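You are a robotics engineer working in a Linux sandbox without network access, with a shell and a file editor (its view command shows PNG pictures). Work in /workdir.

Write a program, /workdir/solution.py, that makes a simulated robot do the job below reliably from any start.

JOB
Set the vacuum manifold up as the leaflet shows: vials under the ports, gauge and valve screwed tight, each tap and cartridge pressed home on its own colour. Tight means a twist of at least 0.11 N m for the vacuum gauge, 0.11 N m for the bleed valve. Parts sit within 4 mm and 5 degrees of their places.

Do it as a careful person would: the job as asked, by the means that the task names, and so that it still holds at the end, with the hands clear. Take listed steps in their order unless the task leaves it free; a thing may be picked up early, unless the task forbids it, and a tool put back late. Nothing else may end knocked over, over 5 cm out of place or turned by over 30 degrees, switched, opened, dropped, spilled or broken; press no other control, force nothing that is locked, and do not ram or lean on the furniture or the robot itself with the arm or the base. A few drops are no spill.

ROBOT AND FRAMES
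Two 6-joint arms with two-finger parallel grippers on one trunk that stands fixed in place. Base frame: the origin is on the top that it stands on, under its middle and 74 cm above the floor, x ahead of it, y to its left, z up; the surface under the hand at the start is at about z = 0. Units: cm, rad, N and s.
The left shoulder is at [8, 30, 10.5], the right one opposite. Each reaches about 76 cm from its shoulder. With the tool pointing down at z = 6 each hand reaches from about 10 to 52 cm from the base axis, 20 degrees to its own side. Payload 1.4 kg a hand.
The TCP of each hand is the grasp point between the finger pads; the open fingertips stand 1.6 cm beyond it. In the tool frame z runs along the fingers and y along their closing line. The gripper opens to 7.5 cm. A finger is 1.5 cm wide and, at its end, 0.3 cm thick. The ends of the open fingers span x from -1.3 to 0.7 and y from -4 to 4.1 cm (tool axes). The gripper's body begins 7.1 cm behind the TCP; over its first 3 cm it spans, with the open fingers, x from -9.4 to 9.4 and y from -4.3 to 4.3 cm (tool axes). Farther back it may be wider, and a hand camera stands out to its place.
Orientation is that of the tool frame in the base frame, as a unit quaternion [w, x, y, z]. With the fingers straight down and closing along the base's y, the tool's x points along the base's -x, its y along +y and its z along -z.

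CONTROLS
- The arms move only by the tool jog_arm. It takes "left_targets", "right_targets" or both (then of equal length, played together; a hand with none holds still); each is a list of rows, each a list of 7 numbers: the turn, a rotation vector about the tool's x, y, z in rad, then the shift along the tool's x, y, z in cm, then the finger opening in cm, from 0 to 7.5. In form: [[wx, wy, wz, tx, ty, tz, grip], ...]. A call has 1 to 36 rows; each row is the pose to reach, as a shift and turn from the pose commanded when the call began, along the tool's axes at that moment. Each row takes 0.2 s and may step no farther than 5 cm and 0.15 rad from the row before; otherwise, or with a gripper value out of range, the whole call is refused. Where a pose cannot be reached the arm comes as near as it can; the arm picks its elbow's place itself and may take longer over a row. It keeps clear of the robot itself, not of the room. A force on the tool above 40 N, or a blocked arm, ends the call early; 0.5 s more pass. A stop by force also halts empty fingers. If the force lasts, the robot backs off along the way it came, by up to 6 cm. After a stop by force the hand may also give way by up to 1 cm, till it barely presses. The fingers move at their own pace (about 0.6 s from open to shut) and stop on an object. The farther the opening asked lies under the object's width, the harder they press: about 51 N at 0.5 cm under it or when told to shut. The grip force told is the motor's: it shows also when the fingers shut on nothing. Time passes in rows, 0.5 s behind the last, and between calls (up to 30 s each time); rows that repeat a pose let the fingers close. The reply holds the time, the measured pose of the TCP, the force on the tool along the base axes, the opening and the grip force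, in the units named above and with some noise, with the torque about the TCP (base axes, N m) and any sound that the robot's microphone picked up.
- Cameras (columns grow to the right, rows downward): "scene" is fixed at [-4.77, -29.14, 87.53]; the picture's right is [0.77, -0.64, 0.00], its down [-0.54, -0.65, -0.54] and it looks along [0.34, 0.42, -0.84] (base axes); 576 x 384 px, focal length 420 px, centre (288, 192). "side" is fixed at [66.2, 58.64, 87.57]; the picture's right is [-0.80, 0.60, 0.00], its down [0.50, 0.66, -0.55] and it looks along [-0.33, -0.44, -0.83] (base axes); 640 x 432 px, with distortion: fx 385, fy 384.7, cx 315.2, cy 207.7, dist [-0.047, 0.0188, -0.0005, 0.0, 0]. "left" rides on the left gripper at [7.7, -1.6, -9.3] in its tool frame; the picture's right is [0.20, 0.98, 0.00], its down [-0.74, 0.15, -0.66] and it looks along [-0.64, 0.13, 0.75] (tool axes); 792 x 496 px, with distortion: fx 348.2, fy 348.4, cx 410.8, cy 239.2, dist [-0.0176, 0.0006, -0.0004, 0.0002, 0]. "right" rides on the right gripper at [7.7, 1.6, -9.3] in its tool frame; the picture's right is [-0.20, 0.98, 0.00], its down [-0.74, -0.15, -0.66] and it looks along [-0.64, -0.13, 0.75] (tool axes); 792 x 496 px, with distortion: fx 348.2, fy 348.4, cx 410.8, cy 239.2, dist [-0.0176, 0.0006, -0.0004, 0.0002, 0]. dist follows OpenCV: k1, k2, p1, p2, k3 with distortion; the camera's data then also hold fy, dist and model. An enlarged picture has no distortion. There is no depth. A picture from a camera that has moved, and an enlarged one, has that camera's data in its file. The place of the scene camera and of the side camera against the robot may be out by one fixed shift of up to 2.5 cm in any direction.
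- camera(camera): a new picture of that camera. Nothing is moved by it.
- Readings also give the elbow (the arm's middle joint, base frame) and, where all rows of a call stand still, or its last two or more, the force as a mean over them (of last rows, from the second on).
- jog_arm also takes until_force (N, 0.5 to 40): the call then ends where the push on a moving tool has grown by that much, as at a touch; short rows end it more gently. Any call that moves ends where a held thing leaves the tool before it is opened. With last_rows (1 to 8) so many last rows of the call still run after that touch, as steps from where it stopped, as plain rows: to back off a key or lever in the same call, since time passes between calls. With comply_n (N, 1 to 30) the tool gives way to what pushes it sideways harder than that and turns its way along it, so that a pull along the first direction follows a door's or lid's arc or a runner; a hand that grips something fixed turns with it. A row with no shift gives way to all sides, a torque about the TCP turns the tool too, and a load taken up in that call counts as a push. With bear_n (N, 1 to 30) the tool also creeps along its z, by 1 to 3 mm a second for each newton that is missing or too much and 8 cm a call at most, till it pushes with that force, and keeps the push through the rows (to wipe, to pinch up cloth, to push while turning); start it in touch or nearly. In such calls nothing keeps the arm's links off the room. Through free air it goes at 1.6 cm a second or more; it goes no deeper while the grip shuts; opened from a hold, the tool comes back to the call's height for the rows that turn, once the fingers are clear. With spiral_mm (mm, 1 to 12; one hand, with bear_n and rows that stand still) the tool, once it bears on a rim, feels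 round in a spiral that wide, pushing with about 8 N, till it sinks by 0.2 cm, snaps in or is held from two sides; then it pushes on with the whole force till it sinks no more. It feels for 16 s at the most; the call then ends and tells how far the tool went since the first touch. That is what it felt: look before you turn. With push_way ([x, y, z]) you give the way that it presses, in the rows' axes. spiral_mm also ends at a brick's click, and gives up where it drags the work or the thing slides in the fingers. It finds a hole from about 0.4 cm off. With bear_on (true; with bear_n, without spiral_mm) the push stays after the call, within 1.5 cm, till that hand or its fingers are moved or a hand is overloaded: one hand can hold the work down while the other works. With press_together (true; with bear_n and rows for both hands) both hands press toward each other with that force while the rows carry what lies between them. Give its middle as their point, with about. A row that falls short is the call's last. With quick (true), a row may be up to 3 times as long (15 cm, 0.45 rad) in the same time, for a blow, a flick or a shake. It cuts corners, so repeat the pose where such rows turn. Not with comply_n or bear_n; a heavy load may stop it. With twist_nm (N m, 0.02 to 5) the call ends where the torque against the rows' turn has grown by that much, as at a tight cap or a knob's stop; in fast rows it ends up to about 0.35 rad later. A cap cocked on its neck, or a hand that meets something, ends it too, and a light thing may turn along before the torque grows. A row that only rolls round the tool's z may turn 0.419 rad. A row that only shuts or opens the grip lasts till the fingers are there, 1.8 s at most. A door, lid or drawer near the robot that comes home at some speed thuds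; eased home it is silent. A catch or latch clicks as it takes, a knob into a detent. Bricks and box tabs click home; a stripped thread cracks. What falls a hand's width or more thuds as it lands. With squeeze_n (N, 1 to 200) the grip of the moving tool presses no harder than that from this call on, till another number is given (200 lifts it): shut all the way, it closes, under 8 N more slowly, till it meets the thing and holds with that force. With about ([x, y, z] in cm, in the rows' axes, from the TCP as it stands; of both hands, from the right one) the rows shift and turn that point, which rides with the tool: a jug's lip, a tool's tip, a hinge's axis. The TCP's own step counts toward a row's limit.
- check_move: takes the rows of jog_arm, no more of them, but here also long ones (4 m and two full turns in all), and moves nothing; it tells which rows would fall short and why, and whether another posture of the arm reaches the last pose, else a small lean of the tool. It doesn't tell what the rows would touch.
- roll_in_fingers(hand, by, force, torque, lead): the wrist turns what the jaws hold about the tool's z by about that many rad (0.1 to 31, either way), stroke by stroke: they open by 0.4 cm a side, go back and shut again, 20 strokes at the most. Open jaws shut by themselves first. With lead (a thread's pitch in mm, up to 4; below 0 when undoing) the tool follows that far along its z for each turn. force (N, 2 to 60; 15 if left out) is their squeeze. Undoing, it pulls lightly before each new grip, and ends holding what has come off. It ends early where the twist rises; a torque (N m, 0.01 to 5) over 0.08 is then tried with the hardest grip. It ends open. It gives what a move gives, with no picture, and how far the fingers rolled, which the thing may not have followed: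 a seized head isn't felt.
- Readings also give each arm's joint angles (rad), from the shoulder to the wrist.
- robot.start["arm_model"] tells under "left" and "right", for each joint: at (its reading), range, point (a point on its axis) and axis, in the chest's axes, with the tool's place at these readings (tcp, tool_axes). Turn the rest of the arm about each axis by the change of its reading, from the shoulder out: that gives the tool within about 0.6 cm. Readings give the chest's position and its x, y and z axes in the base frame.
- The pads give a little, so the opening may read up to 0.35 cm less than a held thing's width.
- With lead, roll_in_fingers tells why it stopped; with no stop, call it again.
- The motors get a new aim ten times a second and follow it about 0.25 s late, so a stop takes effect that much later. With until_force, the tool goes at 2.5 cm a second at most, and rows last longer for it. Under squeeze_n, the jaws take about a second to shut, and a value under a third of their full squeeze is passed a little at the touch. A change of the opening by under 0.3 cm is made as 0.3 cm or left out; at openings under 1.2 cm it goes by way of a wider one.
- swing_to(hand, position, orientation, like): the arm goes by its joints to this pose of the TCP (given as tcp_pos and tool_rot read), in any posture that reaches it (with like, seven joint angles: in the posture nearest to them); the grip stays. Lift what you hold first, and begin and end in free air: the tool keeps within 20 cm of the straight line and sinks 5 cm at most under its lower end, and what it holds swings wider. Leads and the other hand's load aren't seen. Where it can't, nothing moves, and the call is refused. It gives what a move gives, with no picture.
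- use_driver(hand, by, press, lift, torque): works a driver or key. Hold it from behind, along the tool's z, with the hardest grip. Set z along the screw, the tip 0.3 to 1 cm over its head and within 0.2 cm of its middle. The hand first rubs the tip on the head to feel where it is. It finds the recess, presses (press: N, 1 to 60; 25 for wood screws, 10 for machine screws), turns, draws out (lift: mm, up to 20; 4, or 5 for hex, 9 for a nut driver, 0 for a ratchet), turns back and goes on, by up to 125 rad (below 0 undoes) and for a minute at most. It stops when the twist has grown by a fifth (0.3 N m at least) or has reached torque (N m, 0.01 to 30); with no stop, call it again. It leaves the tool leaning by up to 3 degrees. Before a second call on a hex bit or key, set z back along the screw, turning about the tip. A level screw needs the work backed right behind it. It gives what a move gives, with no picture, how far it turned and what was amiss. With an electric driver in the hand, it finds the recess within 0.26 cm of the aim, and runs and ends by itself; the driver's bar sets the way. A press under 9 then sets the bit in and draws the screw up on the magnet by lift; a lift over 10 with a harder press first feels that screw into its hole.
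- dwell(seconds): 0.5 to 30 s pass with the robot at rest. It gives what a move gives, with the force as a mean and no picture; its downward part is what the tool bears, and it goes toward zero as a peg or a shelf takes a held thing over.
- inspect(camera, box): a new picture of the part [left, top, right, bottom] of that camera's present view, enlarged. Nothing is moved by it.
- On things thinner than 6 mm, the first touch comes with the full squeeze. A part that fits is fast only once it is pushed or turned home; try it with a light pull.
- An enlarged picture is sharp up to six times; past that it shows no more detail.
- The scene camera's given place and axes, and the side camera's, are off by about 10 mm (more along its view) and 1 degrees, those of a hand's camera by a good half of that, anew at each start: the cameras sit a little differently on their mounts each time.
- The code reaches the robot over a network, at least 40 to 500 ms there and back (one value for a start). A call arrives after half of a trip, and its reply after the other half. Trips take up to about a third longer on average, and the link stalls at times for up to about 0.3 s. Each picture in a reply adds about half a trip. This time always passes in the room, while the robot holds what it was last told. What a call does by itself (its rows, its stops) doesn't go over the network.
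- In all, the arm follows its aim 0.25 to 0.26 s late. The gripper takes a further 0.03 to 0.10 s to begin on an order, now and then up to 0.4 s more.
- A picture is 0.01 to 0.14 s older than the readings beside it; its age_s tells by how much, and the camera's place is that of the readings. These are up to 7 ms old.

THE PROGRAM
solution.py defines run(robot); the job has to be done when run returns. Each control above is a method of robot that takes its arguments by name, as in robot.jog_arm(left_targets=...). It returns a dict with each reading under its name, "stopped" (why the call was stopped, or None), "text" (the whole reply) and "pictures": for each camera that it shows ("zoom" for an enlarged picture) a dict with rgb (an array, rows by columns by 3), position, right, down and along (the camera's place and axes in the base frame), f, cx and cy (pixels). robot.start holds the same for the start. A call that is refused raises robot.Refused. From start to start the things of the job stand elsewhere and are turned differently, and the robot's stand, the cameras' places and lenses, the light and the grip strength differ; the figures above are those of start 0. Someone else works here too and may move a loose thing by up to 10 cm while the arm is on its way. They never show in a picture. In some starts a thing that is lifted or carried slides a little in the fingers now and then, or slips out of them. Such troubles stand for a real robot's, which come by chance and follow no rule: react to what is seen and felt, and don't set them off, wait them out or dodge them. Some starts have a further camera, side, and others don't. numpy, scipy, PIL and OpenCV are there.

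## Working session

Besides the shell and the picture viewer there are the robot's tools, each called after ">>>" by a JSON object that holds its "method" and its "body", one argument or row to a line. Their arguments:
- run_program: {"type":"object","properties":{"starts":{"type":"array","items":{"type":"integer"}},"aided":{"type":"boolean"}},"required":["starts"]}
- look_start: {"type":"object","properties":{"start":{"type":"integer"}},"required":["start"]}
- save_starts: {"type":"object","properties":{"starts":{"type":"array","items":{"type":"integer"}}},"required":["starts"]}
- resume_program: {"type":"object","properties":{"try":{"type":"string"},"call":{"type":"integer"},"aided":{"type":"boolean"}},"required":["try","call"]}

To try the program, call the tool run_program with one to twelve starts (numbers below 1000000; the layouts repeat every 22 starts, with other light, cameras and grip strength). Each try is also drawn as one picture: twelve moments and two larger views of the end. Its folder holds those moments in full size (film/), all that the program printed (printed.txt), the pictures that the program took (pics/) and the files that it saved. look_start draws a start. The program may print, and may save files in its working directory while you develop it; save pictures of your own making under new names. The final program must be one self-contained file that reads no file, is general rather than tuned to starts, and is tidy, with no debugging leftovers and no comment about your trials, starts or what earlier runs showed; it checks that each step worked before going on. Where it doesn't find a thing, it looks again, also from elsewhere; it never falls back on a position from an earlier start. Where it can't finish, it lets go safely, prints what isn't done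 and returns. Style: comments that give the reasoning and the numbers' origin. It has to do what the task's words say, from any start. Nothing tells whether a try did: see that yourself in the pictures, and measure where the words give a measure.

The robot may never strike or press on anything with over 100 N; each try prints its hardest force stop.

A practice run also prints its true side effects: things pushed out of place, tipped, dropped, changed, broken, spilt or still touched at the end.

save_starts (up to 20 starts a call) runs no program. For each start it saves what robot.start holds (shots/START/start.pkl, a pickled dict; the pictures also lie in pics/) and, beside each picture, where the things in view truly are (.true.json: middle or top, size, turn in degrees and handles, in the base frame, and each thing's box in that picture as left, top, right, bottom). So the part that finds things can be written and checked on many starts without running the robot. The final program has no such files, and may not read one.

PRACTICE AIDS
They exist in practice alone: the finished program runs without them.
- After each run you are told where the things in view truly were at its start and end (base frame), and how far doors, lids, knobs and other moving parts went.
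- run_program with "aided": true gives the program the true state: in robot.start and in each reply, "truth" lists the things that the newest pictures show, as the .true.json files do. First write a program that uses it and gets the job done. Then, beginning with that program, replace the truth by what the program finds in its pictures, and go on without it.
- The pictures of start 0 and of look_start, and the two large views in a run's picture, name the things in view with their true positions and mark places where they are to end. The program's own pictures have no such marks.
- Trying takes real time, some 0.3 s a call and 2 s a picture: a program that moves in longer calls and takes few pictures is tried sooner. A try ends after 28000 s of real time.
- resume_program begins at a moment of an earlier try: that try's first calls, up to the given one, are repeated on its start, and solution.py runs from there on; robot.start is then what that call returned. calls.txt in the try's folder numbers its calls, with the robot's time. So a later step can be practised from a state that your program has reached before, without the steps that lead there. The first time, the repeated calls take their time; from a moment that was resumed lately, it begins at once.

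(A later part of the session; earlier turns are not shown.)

```bash
cd /workdir; cat src/g_plan.py src/h_eyes.py
```

```text
from f_arm import *  #dev


# ======================================================================================
# Ways through the air
# ======================================================================================

AIR, HEADROOM = 1.5, 9.5        # gap kept on the way; height kept, so that a vial that was moved is still cleared
RANDOM = np.random.default_rng(0)


def carried(arm):
    if arm.load is None:
        return None
    return np.c_[apply(inv(arm.load.grip), arm.load.balls[:, :3]), arm.load.balls[:, 3]]


def distances(side, Q):
    """Way (cm) of the hand's outer points from each posture to the next."""
    P = apply(forward(side, Q), [[0, 0, 4], [10, 0, -11], [-9, 0, -8]])
    return norm(np.diff(P, axis=0), axis=2).max(1)


def between(side, a, b, step=1.5):
    rough = a + np.outer(np.linspace(0, 1, 9), b - a)
    return a + np.outer(np.linspace(0, 1, int(8 * distances(side, rough).max() / step) + 2), b - a)


def freedom(world, arm, Q, opening):
    gap, low = world.room(arm, Q, opening, AIR, load=carried(arm))
    return np.stack([gap, np.minimum(low, HEADROOM)], 1)


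def route(world, arm, start, goal, opening):
    """Postures from start to goal that keep clear. Near its ends a way may be as tight as these are.
    Where the straight way is blocked, two random trees grow from the ends till they meet."""
    ends = freedom(world, arm, np.array([start, goal]), opening)
    at_ends = forward(arm.side, np.array([start, goal]))[:, :3, 3]
    size = np.array([1.5, 1.5, 1.2, 0.8, 0.8, 0.6])         # how much each joint moves the hand

    def advance(a, b, margin):
        """The way from a to b, and how many of its postures are clear."""
        Q = between(arm.side, a, b)
        tools = forward(arm.side, Q)
        away = norm(tools[:, None, :3, 3] - at_ends, axis=2)
        need = (ends - [0.05, 0.3] + np.maximum(away - 2, 0)[..., None] * [0.08, 0.25] * margin).min(1)
        clear = (freedom(world, arm, Q, opening) >= np.minimum(need, margin * np.array([AIR, HEADROOM])) - 0.01).all(1)
        again, reach = inverse(arm.side, tools)     # the robot is told poses, so each must give its posture back
        clear &= (np.abs(again - Q).max(1) < 0.01) & (reach > -0.03)
        return Q, np.argmin(np.r_[True, clear[1:], False])

    def linked(a, b, margin):
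        Q, count = advance(a, b, margin)
        return count == len(Q)

    if linked(start, goal, 1):
        return between(arm.side, start, goal)
    trees = [[[start]], [[goal]]]       # each node is kept as the whole way to it
    for n in range(500):
        margin = 1 if n < 120 else 0.5
        near, far = trees[n % 2], trees[1 - n % 2]
        # Most free ways have the arm raised.
        aim = start + RANDOM.uniform() * (goal - start) + RANDOM.normal([0, -0.4, -0.1, -0.1, 0, 0], 0.25 + n / 600)
        way = min(near, key=lambda way: norm((way[-1] - aim) * size)) if n % 3 else near[RANDOM.integers(len(near))]
        Q, count = advance(way[-1], np.clip(aim, Q_LOW + 0.05, Q_HIGH - 0.05), margin)
        if count < 3:
            continue
        near.append(way + [Q[min(count, 14) - 1]])
        back = min(far, key=lambda way: norm((way[-1] - near[-1][-1]) * size))
        if linked(near[-1][-1], back[-1], margin):
            stops = (near[-1] + back[::-1])[::1 - 2 * (n % 2)]
            way = [0]
            while way[-1] < len(stops) - 1:         # skip the stops that are not needed
                way.append(next((k for k in range(len(stops) - 1, way[-1] + 1, -1)
                                 if linked(stops[way[-1]], stops[k], margin)), way[-1] + 1))
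            return np.vstack([between(arm.side, stops[i], stops[j]) for i, j in zip(way, way[1:])])
    raise NoWay(f"no free way for the {arm.side} arm")


def column(world, arm, M, opening, way=EZ):
    """Postures from the tool pose M straight up (or along way), till the hand is in free air or can go no farther."""
    Q, reach = arm.model.solve(shift(np.outer(np.arange(0, 16, 0.7), way)) @ M)
    gap, low = freedom(world, arm, Q, opening).T
    worse = (reach < min(0.03, reach[0] - 0.001)) | (gap < min(gap[0] - 0.15, 0.3))
    done = (gap >= AIR) & (low >= HEADROOM)
    return Q[:min(np.argmax(np.r_[worse, True]), np.argmax(np.r_[done, True]) + 1)]


def paced(side, Q, speed):
    """The rows (0.2 s each) that run through Q at speed cm a row, with a soft start and end."""
    way = np.r_[0, np.cumsum(np.maximum(distances(side, Q), 22 * np.abs(np.diff(Q, axis=0)).max(1)))]
    marks = [0.0]
    while marks[-1] < way[-1]:
        marks.append(marks[-1] + min(speed, 0.7 + 0.6 * marks[-1], 0.5 + 0.35 * (way[-1] - marks[-1])))
    return np.stack([np.interp(marks[1:] or [0], way, q) for q in Q.T], 1)


def travel(world, arm, M, opening=None, way=EZ):
    """Rise, cross over and come down (against way) to the tool pose M. An empty hand sets its opening aloft."""
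    opening = opening if arm.load is None else None
    widest = max(arm.opening, opening or 0)
    up, down = column(world, arm, arm.tool, arm.opening), column(world, arm, M, opening or arm.opening, way)[::-1]
    across = route(world, arm, up[-1], down[0], widest)
    if opening is not None and abs(opening - arm.grip) > 0.25:
        if len(up) > 1:
            arm.follow(paced(arm.side, up, 3))
        up, arm.grip = up[-1:], float(opening)
    arm.follow(paced(arm.side, np.vstack([up, across, down]), 3.6))


def glide(world, arm, M, speed=2.0):
    """Go straight to a tool pose near by if that way is no tighter than its ends, else travel there."""
    Q = arm.line(M, 0.7)
    gap, low = freedom(world, arm, np.vstack([arm.q, Q]), arm.grip).T
    if gap.min() < min(gap[0], gap[-1], 0.6) - 0.1 or low.min() < min(low[0], low[-1]) - 0.3 or len(Q) > 30 \
            or np.abs(np.diff(np.vstack([arm.q, Q]), axis=0)).max() > 0.25:
        return travel(world, arm, M)
    arm.follow(paced(arm.side, np.vstack([arm.q, Q]), speed))


# ======================================================================================
# Grips. A grip is the tool's pose in the thing's frame. Round parts take it from any side.
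# ======================================================================================

# For each kind: the radius where it is held, heights for grips from the side and from the top, the squeeze (N).
# The deeper grips from the top are there because an upright hand reaches only 15 to 17 cm high.
HOLDS = {"tap": (0.56, [2.8, 3.05, 3.25], [2.9, 1.9], 45), "cartridge": (0.8, [2.8, 3.8, 4.8, 5.8], [], 45),
         "vial": (0.8, [4.0, 5.5, 6.8], [6.7, 5.9], 18), "valve": (1.32, [2.35], [2.1, 1.0], 45),
         "gauge": (2.085, [2.4], [2.1, 1.0], 45), "rack": (None, [], [7.2, 5.9], 50), "cover": (None, [], [4.5], 50)}
# Where else a part can be taken to get it out of a corner: waists (radius, height), and its length.
MAKESHIFTS = {"tap": ([(0.18, 0.05)], 3.58), "cartridge": ([(0.2, 0.05), (0.8, 1.7), (0.8, 6.4)], None),
              "vial": ([(0.8, 1.2), (0.8, 2.5)], None), "valve": ([(0.75, 0.75)], 3.17), "gauge": ([(0.75, 0.75)], 3.3)}
PAD_END = np.array([[0.74, 1.15], [0.6, TIP], [-0.3, TIP], [-0.54, 1.07], [-1.35, 0.1]])      # x, z


def leaning_grip(slant, flip, height, pad):
    """The tool leans by slant from the part's axis toward its x. pad: the pads' point (x, z) on that axis."""
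    sin, cos = np.sin(slant), np.cos(slant)
    return frame([-sin, 0, -cos], flip * np.array([-cos, 0, sin]), [0, 0, height]) @ shift(-pad[0], 0, -pad[1])


class Grips:
    """Some grips, each with its pose, the width between the jaws, its cost and how far it leans from the axis."""

    def __init__(self, rows, is_round):
        self.poses, self.widths, self.costs, self.slants = (np.array(v) for v in zip(*rows))
        self.turns = turn(EZ, np.arange(24 if is_round else 1) * PI / 12)


def side_grip(slant, flip, height, past):
    """A grip from the side in which the fingers reach past the part's axis by just so much."""
    inward, pad = np.array([flip * np.cos(slant), np.sin(slant)]), np.array([0.1, 0.9])
    return leaning_grip(slant, flip, height, pad + ((PAD_END @ inward).max() - past - pad @ inward) * inward)


def grips_for(kind):
    radius, sides, tops, _ = HOLDS[kind]
    rows = []
    for flip in (1, -1):
        if radius is None:
            half, y = (2.02, 1.28) if kind == "rack" else (2.48, 1.8)
            rows += [(flat(0, y, k * PI / 2) @ leaning_grip(slant, flip, h, (0, 0.3)),
                      2 * half + 0.25 if k % 2 else 1.1, slant + 1.5 * (k % 2), slant)
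                     for k in range(4) for slant in np.radians([0, 10, 20, 30, 40]) for h in tops]
            continue
        for slant in np.radians([0, 10, 20, 30]):
            # A deep grip that leans meets the axis farther up the pads, at the part's top.
            rows += [(leaning_grip(slant, flip, tops[0], (0.1 - 0.35 * depth, 0.65 - depth)), 2 * radius, 0.2 * depth, slant)
                     for depth in tops[0] - np.array(tops)] if tops else []
        deepest = min(radius - 0.17, 1.0)       # the bench under a lying part stops the fingers
        for slant in np.radians([42, 48, 56, 65, 77, 90, 105, 120, 135]):
            rows += [(side_grip(slant, flip, h, past), 2 * radius, 0.5 / past - 0.3, slant)
                     for past in (deepest, deepest - 0.15 * (1 + (radius > 1))) for h in sides]
        waists, length = MAKESHIFTS[kind]
        rows += [(side_grip(slant, flip, h, past), 2 * r, 1.2 + 0.5 / past, slant)
                 for r, h in waists for slant in np.radians([60, 75, 90, 105, 120]) for past in (deepest, 0.3)]
        if length:      # from end to end
            rows += [(shift(0, 0, length / 2) @ turn(EX, PI / 2) @ side_grip(PI / 2, flip, 0, deepest), length, 2, PI / 2)]
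        if kind in BOSSES:      # for one that stands on its head
            rows += [(leaning_grip(slant, flip, 2.2, (0.1, 0.75)), 2 * radius, 2, slant) for slant in np.radians([128, 135, 142])]
    return Grips(rows, radius is not None)


GRIPS = {kind: grips_for(kind) for kind in HOLDS}


def present_grip(thing):
    """The grip that a thing is held in, turned about its axis so that it compares with those of GRIPS."""
    M, is_round = thing.grip, thing.kind not in ("rack", "cover")
    M = turn(EZ, np.arctan2(M[0, 1], M[1, 1]) * is_round) @ M
    return Grips([(M, thing.width, 0, angle_between(M[:3, 2], -EZ))], is_round)


class Options:
    """For each grip of a thing at M: the cost of its best side, the tool's pose and the opening for it, and the grip.

    The arm must reach there and lift higher. A hand that takes the thing has the thing in its way too.
    askew: let the open hand stand turned and shifted against a light part, which the jaws square up as they shut.
    """

    def __init__(self, world, arm, thing, M, taking, lift, wanted=True, extra=None, askew=False):
        held = thing.holder is arm and not taking
        grips = present_grip(thing) if held else GRIPS[thing.kind]
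        count = len(grips.poses)
        self.cost, self.opening = np.full(count, np.inf), np.zeros(count)
        self.tool, self.grip = np.zeros((2, count, 4, 4))
        style, side = (k.ravel() for k in np.meshgrid(np.flatnonzero(np.ones(count) * wanted), np.arange(len(grips.turns))))
        level = np.arctan2(M[2, 1], M[2, 0]) if len(grips.turns) > 1 else 0     # a lying part's side that is up
        local = turn(EZ, level) @ grips.turns[side] @ grips.poses[style]
        tools = M @ local
        lean = np.abs(tools[:, 2, 1])       # of the closing line: jaws that lean press a lying part aside
        keep = np.flatnonzero((tools[:, 2, 2] < (-0.6 if askew else 0.05)) & (lean < 0.45))
        draw = np.random.default_rng(0)     # the same tries each time, so that what was planned is found again
        keep = draw.choice(keep, 2500) if askew and len(keep) else keep
        style, local, tools, cost = style[keep], local[keep], tools[keep], 4 * lean[keep]
        if askew:
            yaw, aside = draw.uniform(-0.55, 0.55, (2, len(keep)))
            about = shift(tools[:, :3, 3])
            tools = shift(aside[:, None] * tools[:, :3, 1] * [1, 1, 0]) @ about @ turn(EZ, yaw) @ inv(about) @ tools
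            cost += 1 + 3 * np.abs(yaw) + 2 * np.abs(aside)
        keep = inverse(arm.side, tools)[1] > -0.1
        style, local, tools, cost = style[keep], local[keep], tools[keep], cost[keep]
        if not len(style):
            return
        Q, reach = arm.model.solve(tools, 2)
        reach = np.minimum(reach, arm.model.solve(shift(0, 0, lift) @ tools, 1)[1] + 0.03)
        # A grip that is only planned has to leave some margin, as the real one will be a little off it.
        cost += np.where(reach > (0.03 if held else 0.07), 0.12 / np.clip(reach, 0.04, 0.4), np.inf)
        cost += 0 if extra is None else extra(tools, Q)
        for hand, tried in thing.failed:        # what has gone wrong once is not tried in just the same way
            cost += 2 * (hand == arm.side) * (norm(to_twist(inv(tried) @ tools) * [8, 8, 8, 1, 1, 1], axis=1) < 2.5)
        width, gap, opening = grips.widths[style], np.full(len(style), -1.0), np.zeros(len(style))
        own = thing.shape.placed(M) if taking else []
        for w in np.unique(width):
            k = np.flatnonzero(np.isfinite(cost) & (width == w))
            balls = hand_balls(arm.side, round(w, 1))
            k = k[(apply(tools[k], balls[:, :3])[..., 2] - balls[:, 3]).min(1) > 0.05]
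            if taking and len(k):       # the shut jaws must bear on nothing but the part's waist
                k = k[room_between(thing.shape.solids, apply(local[k], balls[:, :3]), balls[:, 3], 0.1) > -0.1]
            for spare in (0.25, 0.4, 0.6, 0.9, 1.4)[:4 + askew] if taking else (0.45,):
                if not len(k):
                    break
                outer, low = world.room(arm, Q[k], w + 2 * spare, 0.8, [thing, *world.arms.values()])
                balls = hand_balls(arm.side, round(w + 2 * spare, 1))
                inner = room_between(own, apply(tools[k], balls[:, :3]), balls[:, 3], 0.8)
                now = np.minimum(inner, outer)
                better = (now > gap[k]) & (low > 0.06)
                gap[k[better]], opening[k[better]] = now[better], w + 2 * spare
                k = k[(outer > inner) & (low > 0.06)]       # these may gain by a wider opening
        # If nothing else is left, a finger may graze something: the arm is soft, and a light part gives way.
        cost += np.where(gap > (-0.05 if held else -0.12 if askew else 0.06),
                         0.4 / (np.maximum(gap, 0) + 0.04) - 60 * np.minimum(gap, 0), np.inf)
        for k in np.argsort(-cost):
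            n = style[k]
            self.cost[n], self.tool[n], self.opening[n], self.grip[n] = cost[k], tools[k], opening[k], local[k]
from g_plan import *  #dev


# ======================================================================================
# Taking pictures
# ======================================================================================

class Eyes:
    def __init__(self, robot, world, survey):
        self.robot, self.world, self.survey = robot, world, survey
        self.lenses = {side: Picture(robot.start["pictures"][side]) for side in SIDES}
        self.balance = {}

    def shown(self, side, cameras, P, opening, solids=()):
        """For each pose of a hand's camera, which of the points it would show past the fingers and the solids."""
        lens, local = self.lenses[side], apply(inv(cameras), P)
        uv = lens.pixels(local)
        seen = (local[..., 2] > 4) & lens.inside(uv, 12)
        cell = (np.where(seen[..., None], uv, 0) / 8).astype(int)
        seen &= ~self.blind(side, round(opening, 1))[cell[..., 1], cell[..., 0]]
        for row, M in zip(seen, cameras if len(solids) else ()):
            row[row] = ~hidden(solids, P[row], M[:3, 3])
        return seen

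    @functools.cache
    def blind(self, side, opening):
        """Cells of 8 x 8 px that the hand itself covers in its camera's picture."""
        lens = self.lenses[side]
        u, v = np.meshgrid(np.arange(4, lens.size[0] + 4, 8), np.arange(4, lens.size[1] + 4, 8))
        rays = np.stack([(u - lens.centre[0]) / lens.f, (v - lens.centre[1]) / lens.f, np.ones(u.shape)], -1)
        mount = self.survey.arms[side].mount
        covered = hidden(hand_solids(opening), apply(mount, 40 * rays.reshape(-1, 3)), mount[:3, 3])
        return cv2.dilate(covered.reshape(u.shape).astype(np.uint8), np.ones((3, 3), np.uint8)) > 0

    def viewpoints(self, arm, targets, distance, elevation=(35, 90), count=150):
        """Postures, clear of everything, in which the hand's camera faces one of the targets."""
        n = 20 * count
        around, up = RANDOM.uniform(-PI, PI, n), np.arcsin(RANDOM.uniform(*np.sin(np.radians(elevation)), n))
        back = np.c_[np.cos(around) * np.cos(up), np.sin(around) * np.cos(up), np.sin(up)]
        eyes = RANDOM.choice(np.reshape(targets, (-1, 3)), n) + back * RANDOM.uniform(*distance, (n, 1))
        # The fingers fill the picture's lower part, so the camera aims a little under the target.
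        tools = frame(-back, RANDOM.normal(size=(n, 3)), eyes) @ turn(EX, -0.27) @ inv(arm.model.mount)
        Q, reach = inverse(arm.side, tools)
        Q = Q[(reach > 0.1) & (np.abs(Q[:, 4]) < 1.2) & (tools[:, 2, 2] < 0.2)][:2 * count]
        gap, low = self.world.room(arm, Q, arm.grip, 3, load=carried(arm))
        return Q[(gap >= 3) & (low > HEADROOM + 1)][:count]

    def lookouts(self, arm, target):
        """Postures in which the hand's camera has the target anywhere in its view, with the camera's poses.
        An arm can face only what lies outward of it, but the camera's view is wide."""
        heading = np.arctan2(target[1] - 30 * SIDES[arm.side], target[0] - 6)
        low, high = [heading - 1.4, -1.1, 0.6, -1.3, -1.25, -1.9], [heading + 1.4, 0.9, 2.7, 1.4, 1.25, 1.9]
        Q = np.clip(RANDOM.uniform(low, high, (12000, 6)), Q_LOW + 0.1, Q_HIGH - 0.1)
        tools = forward(arm.side, Q)
        local = apply(inv(tools @ arm.model.mount), target)
        again, reach = inverse(arm.side, tools)
        Q = Q[(np.abs(local[:, :2]) < [0.85, 0.5] * local[:, 2:]).all(1) & (local[:, 2] > 11) & (tools[:, 2, 3] > HEADROOM + 2)
              & (reach > 0.08) & (np.abs(again - Q).max(1) < 0.01)]
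        return Q, arm.model.camera(Q)

    def take(self, arm, centre=None, radius=None):
        """A picture from a hand, enlarged round a ball if one is given."""
        lens, eye = self.lenses[arm.side], arm.model.camera(arm.q)
        if centre is None:
            picture = Picture(self.robot.camera(camera=arm.side)["pictures"][arm.side])
        else:
            local = apply(inv(eye), centre)
            half = lens.size / 2 * np.clip(radius * lens.f / max(local[2], 1) / (lens.size[1] / 2), 1 / 6, 1)
            middle = np.clip(lens.pixels(local), half, lens.size - half)
            reply = self.robot.inspect(camera=arm.side, box=np.r_[middle - half, middle + half].round().tolist())
            picture = Picture(reply["pictures"]["zoom"], self.balance.get(arm.side))
        self.balance[arm.side] = picture.balance        # an enlarged picture may show too little bench to tell
        picture.side, picture.opening = arm.side, arm.opening
        picture.q = inverse(arm.side, picture.given @ inv(MOUNTS[arm.side]))[0] - PLAY * arm.way
        picture.robot = [s for each in self.world.arms.values() for s in each.solids() if s.gap(eye[:3, 3]) > 0.5]
        return self.survey.update(picture)


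# ======================================================================================
# Finding the big things with no first guess: by their pattern of holes or coloured rings
# ======================================================================================

def round_spots(mask):
    """Middle and longest diameter (px) of each elliptic blob."""
    out = []
    for contour in cv2.findContours(mask.astype(np.uint8), cv2.RETR_LIST, cv2.CHAIN_APPROX_NONE)[0]:
        if 14 < len(contour) < 260:
            (u, v), (a, b), _ = cv2.fitEllipse(contour)
            if a > 0.3 * b and abs(cv2.contourArea(contour) / (PI / 4 * a * b) - 1) < 0.12:
                out.append((u, v, b))
    return out


def dark_spots(picture):
    grey = picture.image[..., 0]
    ground, dark = (cv2.morphologyEx(grey, cv2.MORPH_CLOSE, np.ones((k, k), np.uint8)) for k in (41, 3))
    out = []
    for level in (0.3, 0.45, 0.6):
        out += [(*s, 0) for s in round_spots(dark < level * ground) if all(norm(np.subtract(s, o[:3])[:2]) > 4 for o in out)]
    return np.reshape(out, (-1, 4))


def colour_share(image, colour):
    """From 0 to 1: how surely each pixel is of this colour, by its hue and its saturation."""
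    along = image[..., 1] * colour[1] + image[..., 2] * colour[2]
    across = np.abs(image[..., 1] * colour[2] - image[..., 2] * colour[1])
    return np.clip((along - 2 * across) / (image[..., 0] + 12) / 0.3 - 0.5, 0, 1)


def ring_spots(picture):
    out = []
    for k, colour in enumerate(COLOURS.values()):
        mask = (colour_share(picture.image, colour) > 0.3).astype(np.uint8)
        for contour in cv2.findContours(mask, cv2.RETR_EXTERNAL, cv2.CHAIN_APPROX_NONE)[0]:
            if 20 < len(contour) < 500:
                middle, size, _ = cv2.minAreaRect(contour)
                out.append((*middle, max(size), k))
    return np.reshape(out, (-1, 4))


# For each thing: how its spots are found, their places (x, y, z, label), their diameter, and how many must show.
PATTERNS = {"holders": (dark_spots, np.c_[HOLDER_HOLES[:10, :3], np.zeros(10)], 1.57, 5),
            "cover": (ring_spots, np.array([[*port, COVER_TOP, k] for k, port in enumerate(PORTS)]), 2.7, 3)}


def find_pattern(thing, picture, screens):
    """The best fit of a thing that stands on the bench to one picture, or None."""
    finder, model, diameter, needed = PATTERNS[thing.kind]
    spots = finder(picture)
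    if len(spots) < needed:
        return None
    P = picture.on_level(spots[:, :2], model[0, 2])
    size = spots[:, 2] / picture.f * ((P - picture.pose[:3, 3]) @ picture.pose[:3, 2]) / diameter
    spots, P = (v[(size > 0.6) & (size < 1.5)] for v in (spots, P))
    places, wanted = P[:, 0] + 1j * P[:, 1], model[:, 0] + 1j * model[:, 1]
    guesses = {}
    for i, j in itertools.permutations(range(len(spots)), 2):
        for a in np.flatnonzero((model[:-1, 3] == spots[i, 3]) & (model[1:, 3] == spots[j, 3])):
            scale = (places[j] - places[i]) / (wanted[a + 1] - wanted[a])
            # The holders lie across the bench; a half turn would fit most of their holes too.
            if 0.75 < abs(scale) < 1.3 and (thing.kind != "holders" or abs(np.angle(scale)) < 0.5):
                off = np.abs((places[i] + (wanted - wanted[a]) * scale)[:, None] - places) + 9 * (model[:, 3:] != spots[:, 3])
                match = tuple(np.where(off.min(1) < 1.0, off.argmin(1), -1))
                guesses[match] = shift(P[i]) @ turn(EZ, np.angle(scale)) @ shift(-model[a, :3])
    ranked = sorted(guesses, key=lambda match: match.count(-1))
    best = None
    for match in ranked[:6]:
        used, M = np.array(match) >= 0, guesses[match]
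        if used.sum() < needed or match.count(-1) > ranked[0].count(-1) + 1:
            break
        x = least_squares(lambda x: np.r_[(picture.project(apply(M @ from_twist(x), model[used, :3]))
                                           - spots[np.array(match)[used], :2]).ravel(), x / [0.03, 0.03, 0.1, 1, 1, 1]],
                          np.zeros(6)).x
        result = fit(thing.shape, M @ from_twist(x), [picture], spread(3, 1), narrowing(0.8, 0.1), lambda p: screens)
        if best is None or result.score * result.seen ** 0.3 > best.score * best.seen ** 0.3:
            best = result
    return best if best is not None and best.score > 0.5 and best.seen > 60 else None
```

```bash
cd /workdir; cat src/i_find.py src/j_survey.py
```

```text
from h_eyes import *  #dev


# ======================================================================================
# Finding things in many calibrated pictures at once. What is really at a point in space
# shows there from every side, and what only lies behind it does not.
# ======================================================================================

PAINTS = [*COLOURS, "brass", "dark", "glass"]


@functools.lru_cache(maxsize=48)
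def paints(picture):
    """At half size, from 0 to 255: how surely each pixel shows each of the paints (in two sets of four)."""
    image = cv2.resize(picture.image, None, fx=0.5, fy=0.5, interpolation=cv2.INTER_AREA)
    light, green = image[..., 0], image[..., 3]
    grey = np.clip(3 - 10 * norm(image[..., 1:3], axis=2) / (light + 12), 0, 1)
    plain = cv2.erode(grey, np.ones((3, 3), np.uint8)) * (light > 30)
    # A vial is thin: the median round it is the tint of what lies behind.
    glass = (green - cv2.medianBlur(np.clip(green + 40, 0, 255).astype(np.uint8), 31) + 37) / 9 * plain
    dark = (0.45 - light / np.percentile(light, 70)) / 0.15 * grey
    layers = [colour_share(image, colour) for colour in (*COLOURS.values(), BRASS)] + [dark, glass]
    return [(np.clip(np.stack(layers[k:k + 4], -1), 0, 1) * 255).astype(np.uint8) for k in (0, 4)]


class View:
    """A picture, and how far its camera sees in each direction past the things that are known."""

    def __init__(self, picture, screens):
        self.picture, self.eye = picture, picture.pose[:3, 3]
        u, v = np.meshgrid(*(np.arange(1.5, n, 4) for n in picture.size))
        free = 150 * free_sight(screens, self.eye + 150 * picture.rays(np.stack([u, v], -1)), self.eye)
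        self.depth = cv2.erode(free.reshape(u.shape).astype(np.float32), np.ones((3, 3), np.uint8))

    def look(self, P):
        """The pixels of points (rows x columns x 3), and weights: 0 where hidden, less from afar."""
        uv, far = self.picture.project(P), norm(P - self.eye, axis=-1)
        shown = self.picture.inside(uv) & (sample(self.depth, uv / 4 - 0.375) > far - 0.8)
        ahead = (P - self.eye) @ self.picture.pose[:3, 2] > 4
        return uv, (shown * ahead * np.minimum(self.picture.f / 11 / far, 1) ** 2).astype(np.float32)


def lattice(low, high, step):
    return np.stack(np.meshgrid(*(np.arange(a, b + 1e-6, step) for a, b in zip(low, high)), indexing="ij"), -1)


def fused(views, P, measure):
    """The mean over the views of measure(picture, pixels) at each point. A point that few of them show counts less."""
    total, weights, rows = 0, 0.5, P.reshape(len(P), -1, 3)
    for view in views:
        uv, weight = view.look(rows)
        total, weights = total + measure(view.picture, uv) * weight[..., None], weights + weight[..., None]
    return (total / weights).reshape(P.shape[:-1] + (-1,))


def paint_at(picture, uv):
    return np.concatenate([sample(four, uv / 2 - 0.25) for four in paints(picture)], -1) / np.float32(255)


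def best_views(views, point, count):
    """Those that show a point best, from sides as different as may be."""
    worth = np.array([view.look(point + lattice([-1, -1, 0], [1, 1, 0], 1)[:, :, 0])[1].mean() for view in views])
    sides, chosen = unit([view.eye - point for view in views]), []
    while len(chosen) < count and worth.max() > 0.03:
        k = worth.argmax()
        chosen.append(views[k])
        worth = worth * np.clip(angle_between(sides, sides[k]) / 0.5, 0.4, 1) * (np.arange(len(views)) != k)
    return chosen


def peaks(field, least, apart):
    """Indices of a field's local maxima over least, the highest first."""
    found = np.argwhere((field == ndimage.maximum_filter(field, 2 * apart + 1)) & (field > least))
    return found[np.argsort(-field[tuple(found.T)])]


# -------------------------------------------------------------------------- big things

def edge_directions(picture, uv):
    """An edge's direction as the cosine and sine of twice its angle, so that both its signs add up."""
    grey = np.log(picture.at(uv)[..., 0] + 10)
    twice = (cv2.Sobel(grey, -1, 0, 1) + 1j * cv2.Sobel(grey, -1, 1, 0)) ** 2
    twice /= np.abs(twice) + 0.1 ** 2
    return np.stack([twice.real, twice.imag], -1)


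def matches(field, corner, step, points, weights, count, yaws=np.radians(np.arange(0, 360, 3))):
    """The level poses at which a pattern of points lies best on a map. weights(yaw): theirs, for each of its layers."""
    size, merit = int(norm(points, axis=1).max() / step) + 3, []
    for yaw in yaws:
        kernel = np.zeros((2 * size + 1, 2 * size + 1, field.shape[2]), np.float32)
        np.add.at(kernel, tuple(np.round(points @ rot(yaw * EZ)[:2, :2].T / step + size).astype(int).T), weights(yaw))
        merit.append(sum(cv2.filter2D(field[..., k], -1, kernel[..., k], borderType=cv2.BORDER_CONSTANT)
                         for k in range(field.shape[2])))
    return [flat(*corner[:2] + step * k[1:], yaws[k[0]]) for k in peaks(np.array(merit), 0, 4)[:count]]


def level_guesses(views, low, high, edges, step, **options):
    """Where a thing may stand that has these edges, which all lie at one height."""
    P = lattice([*low[:2], edges[0, 2]], [*high[:2], edges[0, 2]], step)[:, :, 0]
    angles = np.arctan2(edges[:, 7], edges[:, 6])
    field = cv2.GaussianBlur(fused(views, P, edge_directions).astype(np.float32), (0, 0), 0.6)
    return matches(field, P[0, 0], step, edges[:, :2],
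                   lambda yaw: np.c_[np.cos(2 * (angles + yaw)), np.sin(2 * (angles + yaw))], 3, **options)


def plate_guesses(thing, views, low, high, foot):
    """The rack or the cover, by the edges of its top plate. foot: the height that it stands at."""
    edges = thing.shape.edges
    edges = moved_edges(shift(0, 0, foot), edges[edges[:, 2] == (RACK_TOP if thing.kind == "rack" else COVER_TOP)])
    return [shift(0, 0, foot) @ M for M in level_guesses(views, low, high, edges, 0.35)]


def tank_guesses(views, low, high):
    """Its walls are greener than the air round them."""
    P = lattice([*low[:2], 2.5], [*high[:2], 8], 0.5)[:, :, ::3]
    field = fused(views, P, lambda picture, uv: np.clip(picture.at(uv)[..., 3:], -10, 25)).mean(2).astype(np.float32)
    rings = [rectangle(*(span(half + out) for half in TANK_HALF), 0, 44, 22)[:, :2] for out in (-0.4, 1.2)]
    signs = np.repeat([[1], [-1]], len(rings[0]), 0)
    found = matches(field, P[0, 0, 0], 0.5, np.vstack(rings), lambda yaw: signs, 2, np.radians(np.arange(0, 180, 3)))
    return [M @ turn(EZ, yaw) for M in found for yaw in (0, PI)]


def fit_big(thing, guesses, views, world):
    """The best fit of a thing that stands level, from several guesses."""
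    results, screens = [], lambda picture: world.screens(picture, [thing])
    for M in guesses:
        pictures = [v.picture for v in best_views(views, M[:3, 3] + 4 * EZ, 10)]
        result = fit(thing.shape, M, pictures, spread([0.05, 0.05, 3], [1, 1, 0.02]),
                     narrowing(2 if thing.kind == "leaflet" else 1, 0.15), screens)
        if thing.kind == "tank":
            result.score = (result.score + fit(tank_shape(False), result.pose, pictures, spread(0.01, 0.01), [0.15], screens).score) / 2
        result.score -= 20 / max(result.seen, 20)
        results.append(result)
    return max(results, key=lambda r: r.score, default=Fit(None, None, 0, 0))


# ------------------------------------------------------------------------------- parts

class Kind:
    """paint: what gives it away (None: its colour), from low to high along its axis.
    rests: for each way to rest on the bench, the slope of its axis and the height of the paint's middle."""

    def __init__(self, paint, low, high, *rests):
        self.paint, self.low, self.high, self.rests = paint, low, high, np.array(rests)
        self.middle = (low + high) / 2
        self.poses = [shift(0, 0, height) @ turn(EY, PI / 2 - slope) @ shift(0, 0, -self.middle) for slope, height in rests]


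KINDS = {"tap": Kind(None, 0.78, 3.58, (0, 0.59)), "cartridge": Kind(None, 3.79, 7.4, (0.04, 0.98)),
         "valve": Kind("brass", 0.6, 3.17, (0, 1.3), (0.54, 1.33), (-PI / 2, 1.285), (PI / 2, 1.885)),
         "gauge": Kind("dark", 1.5, 3.3, (0, 2.085), (0.78, 1.99), (PI / 2, 2.4), (-PI / 2, 0.9)),
         "vial": Kind("glass", 0, 7.5, (PI / 2, 3.75), (0, 0.8))}
SURE = 0.56     # a true fit finds 50 to 80 % of the edges, and one of a wrong part seldom over 45 %


def middle_of(thing, M=None):
    return apply(thing.pose if M is None else M, EZ * (KINDS[thing.kind].middle if thing.kind in KINDS else 4))


def probes(thing):
    """Points in a part's paint and points just outside, round the paint's middle, with their weights."""
    kind = KINDS[thing.kind]
    solids = [s for s in thing.shape.solids if s.is_round and kind.low < s.centre[2] < kind.high]
    P = lattice([-3, -3, kind.low - 1], [3, 3, kind.high + 1], 0.25).reshape(-1, 3)
    gap = np.min([s.gap(P) for s in solids], 0)
    P = [RANDOM.choice(P[keep], n) for keep, n in ((gap < -0.15, 30), ((gap > 0.4) & (gap < 0.7), 60))]
    return np.vstack(P) - EZ * kind.middle, np.r_[np.full(30, 1 / 30), np.full(60, -1 / 60)]


def paint_on(thing, M, views):
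    """How much of its own paint these views show where a part at M would have it: 0.5 to 0.9 if it is there."""
    kind = KINDS[thing.kind]
    P = apply(M, np.vstack([circle(0, 0, z, 0.3, 4)[:, :3] for z in np.linspace(kind.low + 0.5, kind.high - 0.5, 7)]))
    return fused(views, P[None], paint_at)[..., PAINTS.index(thing.colour or kind.paint)].mean()


def best_lay(thing, cloud, corner, seed, rest=None):
    """The pose of a part's middle that lays its paint best over a cloud of that paint (cells of 0.3 cm), and how well.
    Random tries are drawn ever closer round the best ones."""
    points, weights = probes(thing)
    kind, n = KINDS[thing.kind], 900 if rest is None else 300
    free = np.array([1, 1, rest is None, 1, rest is None])       # x, y, z, heading, slope
    tries = np.c_[seed + RANDOM.normal(0, 0.2 * (kind.high - kind.low), (n, 3)), RANDOM.uniform(-PI, PI, (n, 2)) * [1, 0.5]]
    if rest is not None:
        tries[:, [4, 2]] = rest
    for size in (0.3, 0.15, 0.08, 0):
        M = shift(tries[:, :3]) @ turn(EZ, tries[:, 3]) @ turn(EY, PI / 2 - tries[:, 4])
        merit = ndimage.map_coordinates(cloud, ((apply(M, points) - corner) / 0.3).T, order=1).T @ weights
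        best = tries[np.argsort(-merit)[:15]]
        tries = np.r_[best, RANDOM.choice(best, n // 2) + size * free * RANDOM.normal(size=(n // 2, 5))]
    return M[merit.argmax()], merit.max()


def fit_part(thing, M, pictures, screens, prior, reaches):
    """As fit, but the prior is on the part's middle, along the base axes."""
    A = adjoint(inv(M) @ shift(middle_of(thing, M)))
    return fit(thing.shape, M, pictures, A @ prior @ A.T, reaches, screens)


def fit_lever(thing, M, pictures, screens, reach):
    """Seek a tap's lever all round."""
    return max((fit(thing.shape, M @ turn(EZ, k * PI / 4), pictures, spread([1, 1, 20], 0.03), (2 * reach, reach), screens)
                for k in range(8)), key=lambda r: r.score)


def foot_height(thing, M):
    """The height of the lowest point of a thing at M."""
    heights = []
    for s in thing.shape.placed(M):
        up = np.abs(s.M[2, :3])
        heights.append(s.centre[2] - (s.half[0] * norm(up[:2]) + s.half[2] * up[2] if s.is_round else up @ s.half))
    return min(heights)


def swept(thing, point, headings, slopes, pictures, screens):
    """Of the poses with these headings and slopes that touch the bench near a point, the two whose edges show best."""
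    moves, found = lattice([-2.25, -2.25, 0], [2.25, 2.25, 0], 0.25).reshape(-1, 3), []
    for heading, slope in itertools.product(headings, slopes):
        M = flat(*point[:2], heading) @ turn(EY, PI / 2 - slope) @ flat(0, 0, PI / 2, -KINDS[thing.kind].middle)
        M = shift(0, 0, -foot_height(thing, M)) @ M
        middle, merit, count = middle_of(thing, M), np.zeros(len(moves)), 40
        for o in (Outline(p, thing.shape, M, screens(p)) for p in pictures[:4]):
            if len(o.points) > 8:
                shifts = o.picture.project(middle + moves) - o.picture.project(middle[None])
                merit, count = merit + len(o.points) * o.support(shifts, max(0.18 * o.scale, 1.5), 30), count + len(o.points)
        found.append((merit.max() / count, shift(moves[merit.argmax()]) @ M))
    return [M for _, M in sorted(found, key=lambda f: -f[0])[:2]]


def fit_seed(thing, views, seed, world):
    """The best fit of a part near a point, or None. It most likely rests on the bench, but it may lean on something."""
    kind, near = KINDS[thing.kind], best_views(views, seed, 10)
    if len(near) < 2:
        return None
    reach = min(kind.high - kind.low + 1.5, 6)
    cells = lattice(np.maximum(seed - reach, [-99, -99, 0.1]), seed + reach, 0.3)
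    cloud = fused(near, cells, paint_at)[..., PAINTS.index(thing.colour or kind.paint)]
    pictures, few = [v.picture for v in near[:6]], cells[::3, ::3, ::3].reshape(-1, 3)
    screens = {p: [s for s in world.screens(p) if hidden([s], few, p.pose[:3, 3], -0.5).any()] for p in pictures}.get

    def judged(guesses, rests):
        prior = spread([2, 2, 15], [0.4, 0.4, 0.15]) if rests else spread(12, 0.4)
        result = max((fit_part(thing, G, pictures, screens, prior, narrowing(0.6, 0.14)) for G in guesses), key=lambda r: r.score)
        if thing.kind == "tap" and result.score > 0.3:
            result = fit_lever(thing, result.pose, pictures, screens, 0.14)
        result.score -= 10 / max(result.seen, 10)
        if thing.kind != "gauge":       # edges alone do not tell blue from purple, or a vial from a plate's rim
            result.score -= 3 * max(0.4 - paint_on(thing, result.pose, near), 0)
        if not rests:       # it cannot float
            balls = apply(result.pose, thing.balls[:, :3])
            result.score -= 0.08 if room_between(world.solids(), balls[None], thing.balls[:, 3], 1)[0] < 0.4 else 0.3
        return result

    best = Fit(None, None, 0, -1)
    for rest in [*kind.rests, None]:
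        if thing.kind in BOSSES and rest is not None:
            # The knob and the dial are about as high as wide, so their clouds tell little about their axes.
            guesses = swept(thing, seed, np.arange(1 if abs(rest[0]) > 1 else 14) * PI / 7, rest[:1], pictures, screens)
        else:
            M, merit = best_lay(thing, cloud, cells[0, 0, 0], seed, rest)
            ends = [M, M @ turn(EX, PI) if rest is None else shift(M[:3, 3]) @ turn(EZ, PI) @ pose(M[:3, :3])]
            guesses = [G @ shift(0, 0, -kind.middle) for G in ends if merit > 0.12]
        if guesses:
            best = max(best, judged(guesses, rest is not None), key=lambda r: r.score)
        if best.score > 0.75:
            break
    # Where only a part of it fits, the cloud may have misled. It may also lean on something, with one end down.
    for slopes, enough in (([kind.rests[0, 0]], 0.68), ([-0.9, -0.6, -0.3, 0.3, 0.6, 0.9], SURE)):
< truncated lines 270-325 >
...brate both arms and picture the whole bench
# ======================================================================================

def point_doubt(points, covariance):
    """The largest standard deviation (cm) of points of a thing whose pose has this covariance."""
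    J = np.concatenate([-skew(points), np.broadcast_to(np.eye(3), (len(points), 3, 3))], 2)
    return np.sqrt(np.einsum("nij,jk,nik->n", J, covariance, J).max() / 3)


class Scout:
    def __init__(self, robot):
        self.world, self.survey = World(), Survey()
        self.world.arms = self.arms = {side: Arm(robot, model) for side, model in self.survey.arms.items()}
        self.eyes = Eyes(robot, self.world, self.survey)
        self.pictures, self.sighted, self.calibrating = [], set(), True
        add = self.world.add
        self.holders, self.leaflet = add(Thing("holders", holders_shape())), add(Thing("leaflet", leaflet_shape()))
        self.rack, self.cover = add(Thing("rack", rack_shape())), add(Thing("cover", cover_shape()))
        self.walls, self.unseen = add(Thing("walls", walls_shape())), add(Thing("unseen", unseen_shape()))
        self.unseen.pose, self.tank = np.eye(4), add(Thing("tank", tank_shape()))
        self.vials = [add(Thing(f"vial {k + 1}", vial_shape(), "vial")) for k in range(5)]
        self.fittings = [add(Thing("gauge", gauge_shape())), add(Thing("valve", valve_shape()))]
        self.taps, self.cartridges = ([add(Thing(f"{name} {kind}", shape(colour), kind, name)) for name, colour in COLOURS.items()]
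                                      for kind, shape in (("tap", tap_shape), ("cartridge", cartridge_shape)))
        self.parts = self.vials + self.fittings + self.taps + self.cartridges

    def other(self, arm):
        return self.arms["left" if arm.side == "right" else "right"]

    def nearest(self, point):
        return self.arms["left" if point[1] > 0 else "right"]

    def park(self, arm):
        if np.abs(arm.q - arm.parked).max() > 0.1:
            self.go(arm, arm.parked, None)

    def reach(self, arm, M, opening=None):
        """Travel to a tool pose. The other arm makes way if it has to."""
        other, q = self.other(arm), arm.model.solve(M)[0]
        if other.load is None and self.world.room(arm, q[None], arm.grip, 2, self.world.things.values())[0] < 2:
            self.park(other)
        try:
            travel(self.world, arm, M, opening)
        except NoWay:
            if other.load is not None:
                raise
            self.park(other)
            travel(self.world, arm, M, opening)

    def go(self, arm, q, opening=7.5):
        """Take an arm to a posture, and tell whether it has got there."""
        try:
            travel(self.world, arm, arm.model.tool(q), opening)
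        except Trouble:
            return False
        return True

    def snap(self, arm):
        picture = self.eyes.take(arm)
        self.pictures.append(picture)
        if self.calibrating:
            if len(self.survey.finger_sightings[arm.side]) < 5:
                self.sight_fingers(picture)
            for thing in (self.holders, self.cover, self.rack):
                self.sight(thing, picture)
            self.solve()
        return picture

    def sight_fingers(self, picture):
        """The fingers in a picture tie the camera to the place where things are gripped."""
        shape, tool = fingers_shape(picture.opening), self.survey.arms[picture.side].tool(picture.q)
        first = not self.survey.finger_sightings[picture.side]
        guesses = slide(shape, tool, picture, 1.5, keep=3) if first else [tool]
        result = max((fit(shape, M, [picture], spread(1, 0.7), narrowing(0.6 if first else 0.2, 0.06))
                      for M in guesses), key=lambda r: r.score)
        if result.score > 0.5:
            self.survey.add_fingers(picture, result)

    def sight(self, thing, picture):
        if (thing, picture) in self.sighted:
            return
        screens, result = self.world.screens(picture, [thing]), None
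        if thing.mark is not None:
            outline = Outline(picture, thing.shape, thing.pose, screens)
            if len(outline.points) < 0.3 * outline.all or norm(thing.pose[:3, 3] - picture.pose[:3, 3]) > 55:
                return
            doubt = self.survey.doubt(picture.side, picture.q, thing.pose, thing.mark)
            reach = 0.25 + 2.5 * point_doubt(outline.points, doubt)
            if reach < 1.3:
                result = fit(thing.shape, thing.pose, [picture], 4 * doubt + spread(0.3, 0.1),
                             narrowing(reach, 0.12), lambda p: screens)
                # Once it lies on the right edges, the picture alone is to speak.
                result = fit(thing.shape, result.pose, [picture], spread(3, 1), (0.15, 0.1), lambda p: screens)
        if result is None or result.score < 0.5:
            result = find_pattern(thing, picture, screens) if thing.kind in PATTERNS else None
        if result is None or (thing.mark is not None and norm(result.pose[:3, 3] - thing.pose[:3, 3]) > 9):
            return
        if thing.mark is None:
            if result.score < 0.6 or result.seen < 150:
                return
            thing.mark = Mark(result.pose)
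        self.sighted.add((thing, picture))
        self.survey.add(picture, thing.mark, result)

    def solve(self):
        self.survey.solve(3)
        for thing in self.world.things.values():
            if thing.mark is not None:
                thing.pose = thing.mark.pose
        for picture in self.pictures:
            before = picture.pose
            self.survey.update(picture)
            picture.robot = [s.moved(picture.pose @ inv(before)) for s in picture.robot]
        if self.holders.pose is not None:
            self.walls.pose = self.holders.pose
            # An arm is parked folded and turned outward, the right one only as far as the wall lets it.
            self.arms["right"].parked[0] = np.interp(self.walls.pose[1, 3], [-35, -27, -10], [-1, -0.6, 0])

    def find_holders(self):
        """The right hand starts beside them. Till they are found, it keeps to the room that it started in."""
        arm = self.arms["right"]
        beside = arm.tool[1, 3]
        self.walls.pose = flat(40, beside + 27)
        for each in self.arms.values():
            each.anchor(each.read - [0, 0.4, 0, 0.15, 0, 0])
        self.park(self.arms["left"])
        patch = np.array(list(itertools.product(np.linspace(-11, 11, 5), np.linspace(-13, 26, 7), [2])))
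        for off in (24, 24, 10, 38, 24, 0):
            P = patch + [40, beside + off, 0]
            Q = self.eyes.viewpoints(arm, P.mean(0), (28, 40), (50, 90))
            worth = self.eyes.shown(arm.side, arm.model.camera(Q), P, arm.grip).mean(1) + RANDOM.uniform(0, 0.2, len(Q))
            if any(self.go(arm, q) for q in Q[np.argsort(-worth)[:4]]):
                self.snap(arm)
            if self.holders.mark is not None:
                return
        raise Trouble("the holder blocks were not found")

    def calibration_view(self, arm):
        """Go where a sighting of a known thing tells most about the arm's flaws."""
        marked = [t for t in (self.holders, self.cover, self.rack) if t.mark is not None]
        Q = self.eyes.viewpoints(arm, [t.pose[:3, 3] + [0, 0, 3] for t in marked], (20, 42), (30, 90), 300)
        cameras, worth = arm.model.camera(Q), np.zeros(len(Q))
        for thing in marked:
            P = apply(thing.pose, thing.shape.edges[::12, :3])
            share = self.eyes.shown(arm.side, cameras, P, arm.grip).mean(1)
            far = norm(cameras[:, :3, 3] - thing.pose[:3, 3], axis=1)
            # A whole thing seen from 25 cm gives its pose to about 0.15 degrees and 0.04 cm.
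            sharp = np.linalg.inv(spread(0.15, 0.04)) * (share ** 2 * (share > 0.55) * (25 / far) ** 3)[:, None, None]
            gain = np.linalg.slogdet(np.eye(6) + sharp @ self.survey.doubt(arm.side, Q, thing.pose, thing.mark))[1]
            worth = np.maximum(worth, gain) + 0.2 * np.minimum(worth, gain)
        for k in np.argsort(0.3 * np.abs(Q - arm.q).max(1) - worth)[:4]:
            if self.go(arm, Q[k]):
                return self.snap(arm)

    def bench_points(self):
        x, y = np.meshgrid(np.arange(9, 68, 2.5), np.arange(-34, 76, 2.5) + self.holders.pose[1, 3])
        P = np.c_[x.ravel(), y.ravel(), np.full(x.size, 0.8)]
        local = apply(inv(self.holders.pose), P)
        solids = self.world.fixed + self.holders.solids
        return P[(np.min([s.gap(P) for s in solids], 0) > 0.5) & ~((local[:, 0] > 20) & (np.abs(local[:, 1] - 25) < 23))]

    def covering_view(self, arm, P, distance=(24, 45), elevation=(45, 90), but=()):
        """Take the picture that adds most to what the pictures so far show of the points P."""
        solids = [s for t in self.world.things.values() if t.kind not in ("unseen", "vial", "walls") and t not in but
                  for s in t.solids]

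        def sights(side, cameras):
            rays = cameras[:, None, :3, 3] - P
            sharp = np.minimum(1.35 * distance[0] / norm(rays, axis=2), 1) ** 2 * np.minimum(unit(rays)[..., 2] / 0.6, 1)
            return self.eyes.shown(side, cameras, P, 7.5, solids) * sharp, unit(rays)

        had = [sights(p.side, p.pose[None]) for p in self.pictures]
        lack = np.exp(-1.2 * sum((w[0] for w, _ in had), np.zeros(len(P))))
        Q = self.eyes.viewpoints(arm, RANDOM.choice(P, 60, p=lack / lack.sum()), distance, elevation, 70)
        if not len(Q):
            return
        worth, rays = sights(arm.side, arm.model.camera(Q))
        for w, known in had:        # a second look from the same side tells little
            worth = worth * (1 - 0.7 * w * ((rays * known).sum(2) > 0.93))
        worth = worth @ lack
        for k in np.argsort(-worth / (1 + 0.05 * np.abs(Q - arm.q).max(1)))[:4]:
            if self.go(arm, Q[k]):
                self.snap(arm)
                return

    def look_at(self, P, count, **options):
        arm = self.nearest(P.mean(0))
        if norm(self.other(arm).tool[:2, 3] - P.mean(0)[:2]) < 35:
            self.park(self.other(arm))
        for _ in range(count):
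            self.covering_view(arm, P, **options)

    def views(self, but=()):
        return [View(p, self.world.screens(p, but)) for p in self.pictures]

    def find_big(self, thing, low, high, foot):
        thing.pose = None
        views = self.views()
        if thing is self.leaflet:       # it stands behind the holders
            guesses = [self.holders.pose @ flat(x, y, yaw) for x in (15.5, 19) for y in (22, 25, 28) for yaw in (-0.05, 0.05)]
        else:
            guesses = tank_guesses(views, low, high) if thing is self.tank else plate_guesses(thing, views, low, high, foot)
        result = fit_big(thing, guesses, views, self.world)
        log("big", thing.name, round(result.score, 2), result.seen, result.pose is not None and (result.pose[:2, 3], round(np.degrees(yaw_of(result.pose)))))  #dev
        if result.score > 0.3:
            thing.pose, thing.score = result.pose, result.score

    def search(self, things, P, rounds=6, foot=0.0):
        """Find these things near the points P in the pictures so far, and take more pictures till they are sure."""
        low, high = np.r_[P.min(0)[:2] - 5, 0.6], np.r_[P.max(0)[:2] + 5, P[:, 2].max() + 6.3]
        big, parts = ([t for t in things if (t.kind in KINDS) == small] for small in (False, True))
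        for thing in things:
            thing.pose = None
        for thing in big:
            for k in range(rounds):
                self.find_big(thing, low - 8, high + 8, foot)
                if thing.pose is not None and (k or thing.score > 0.6):
                    break
                if thing.pose is None:
                    for side in SIDES:
                        self.look_over(P, side, 2)
                else:       # once it is roughly known, picture all its corners at once
                    corners = apply(thing.pose, np.vstack([apply(s.M, lattice(-s.half, s.half, 2 * s.half.min()).reshape(-1, 3))
                                                           for s in thing.shape.solids[:4 - 3 * (thing is self.leaflet)]]))
                    self.look_at(corners[::len(corners) // 60 + 1], 2, distance=(30, 45), elevation=(30, 70), but=[thing])
            if self.calibrating and thing in (self.rack, self.cover) and thing.pose is not None:
                thing.mark = Mark(thing.pose)
                for picture in self.pictures:
                    self.sight(thing, picture)
                self.solve()
        if self.tank.pose is not None and self.leaflet.pose is not None:
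            self.unseen.pose = None
        for k in range(rounds):
            unsure = [t for t in parts if t.pose is None or (t.score < SURE and k < 2)]
            if not unsure:
                break
            for thing in unsure:
                thing.pose = None
            hints = find_parts(self.world, self.views(), unsure, low, high)
            log("parts", [(t.name, None if t.pose is None else round(float(t.score), 2)) for t in unsure if t.score < SURE or t.pose is None], len(hints))  #dev
            missing = any(t.pose is None for t in parts)
            if k == rounds - 1 or (k and not missing):
                break
            hints.sort(key=lambda point: point[1])
            while hints:        # one picture serves all places near each other
                near = [point for point in hints if norm(point - hints[0]) < 16]
                hints = [point for point in hints if norm(point - hints[0]) >= 16]
                self.look_at(np.vstack([point + [[0, 0, 0.8], [0.7, 0, 0.3], [-0.7, 0, 0.3]] for point in near]), 2,
                             distance=(19, 28), but=[t for t in parts if t.score < SURE])
            for side in SIDES if missing and k else ():
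                self.look_over(P, side, 2)

    def look_over(self, P, side, count):
        own = P[P[:, 1] * SIDES[side] > -3]
        if len(own):
            self.look_at(own, count)

    def look_round(self):
        self.find_holders()
        P = self.bench_points()
        for side in ("right", "left"):
            arm = self.arms[side]
            for _ in range(4):
                self.calibration_view(arm)
            self.look_over(P, side, 2 + (P[:, 1] * SIDES[side] > -3).sum() // 150)
            for _ in range(5):
                self.calibration_view(arm)
            if side == "right":
                self.park(arm)
        for picture in self.pictures:
            for thing in (self.holders, self.cover):
                self.sight(thing, picture)
        self.solve()
        self.search([self.leaflet, self.tank, self.rack] + [self.cover] * (self.cover.pose is None) + self.parts, P)
        self.calibrating = False
        for thing in (self.leaflet, self.tank):
            if thing.pose is None:
                raise Trouble(f"the {thing.name} was not found")
```

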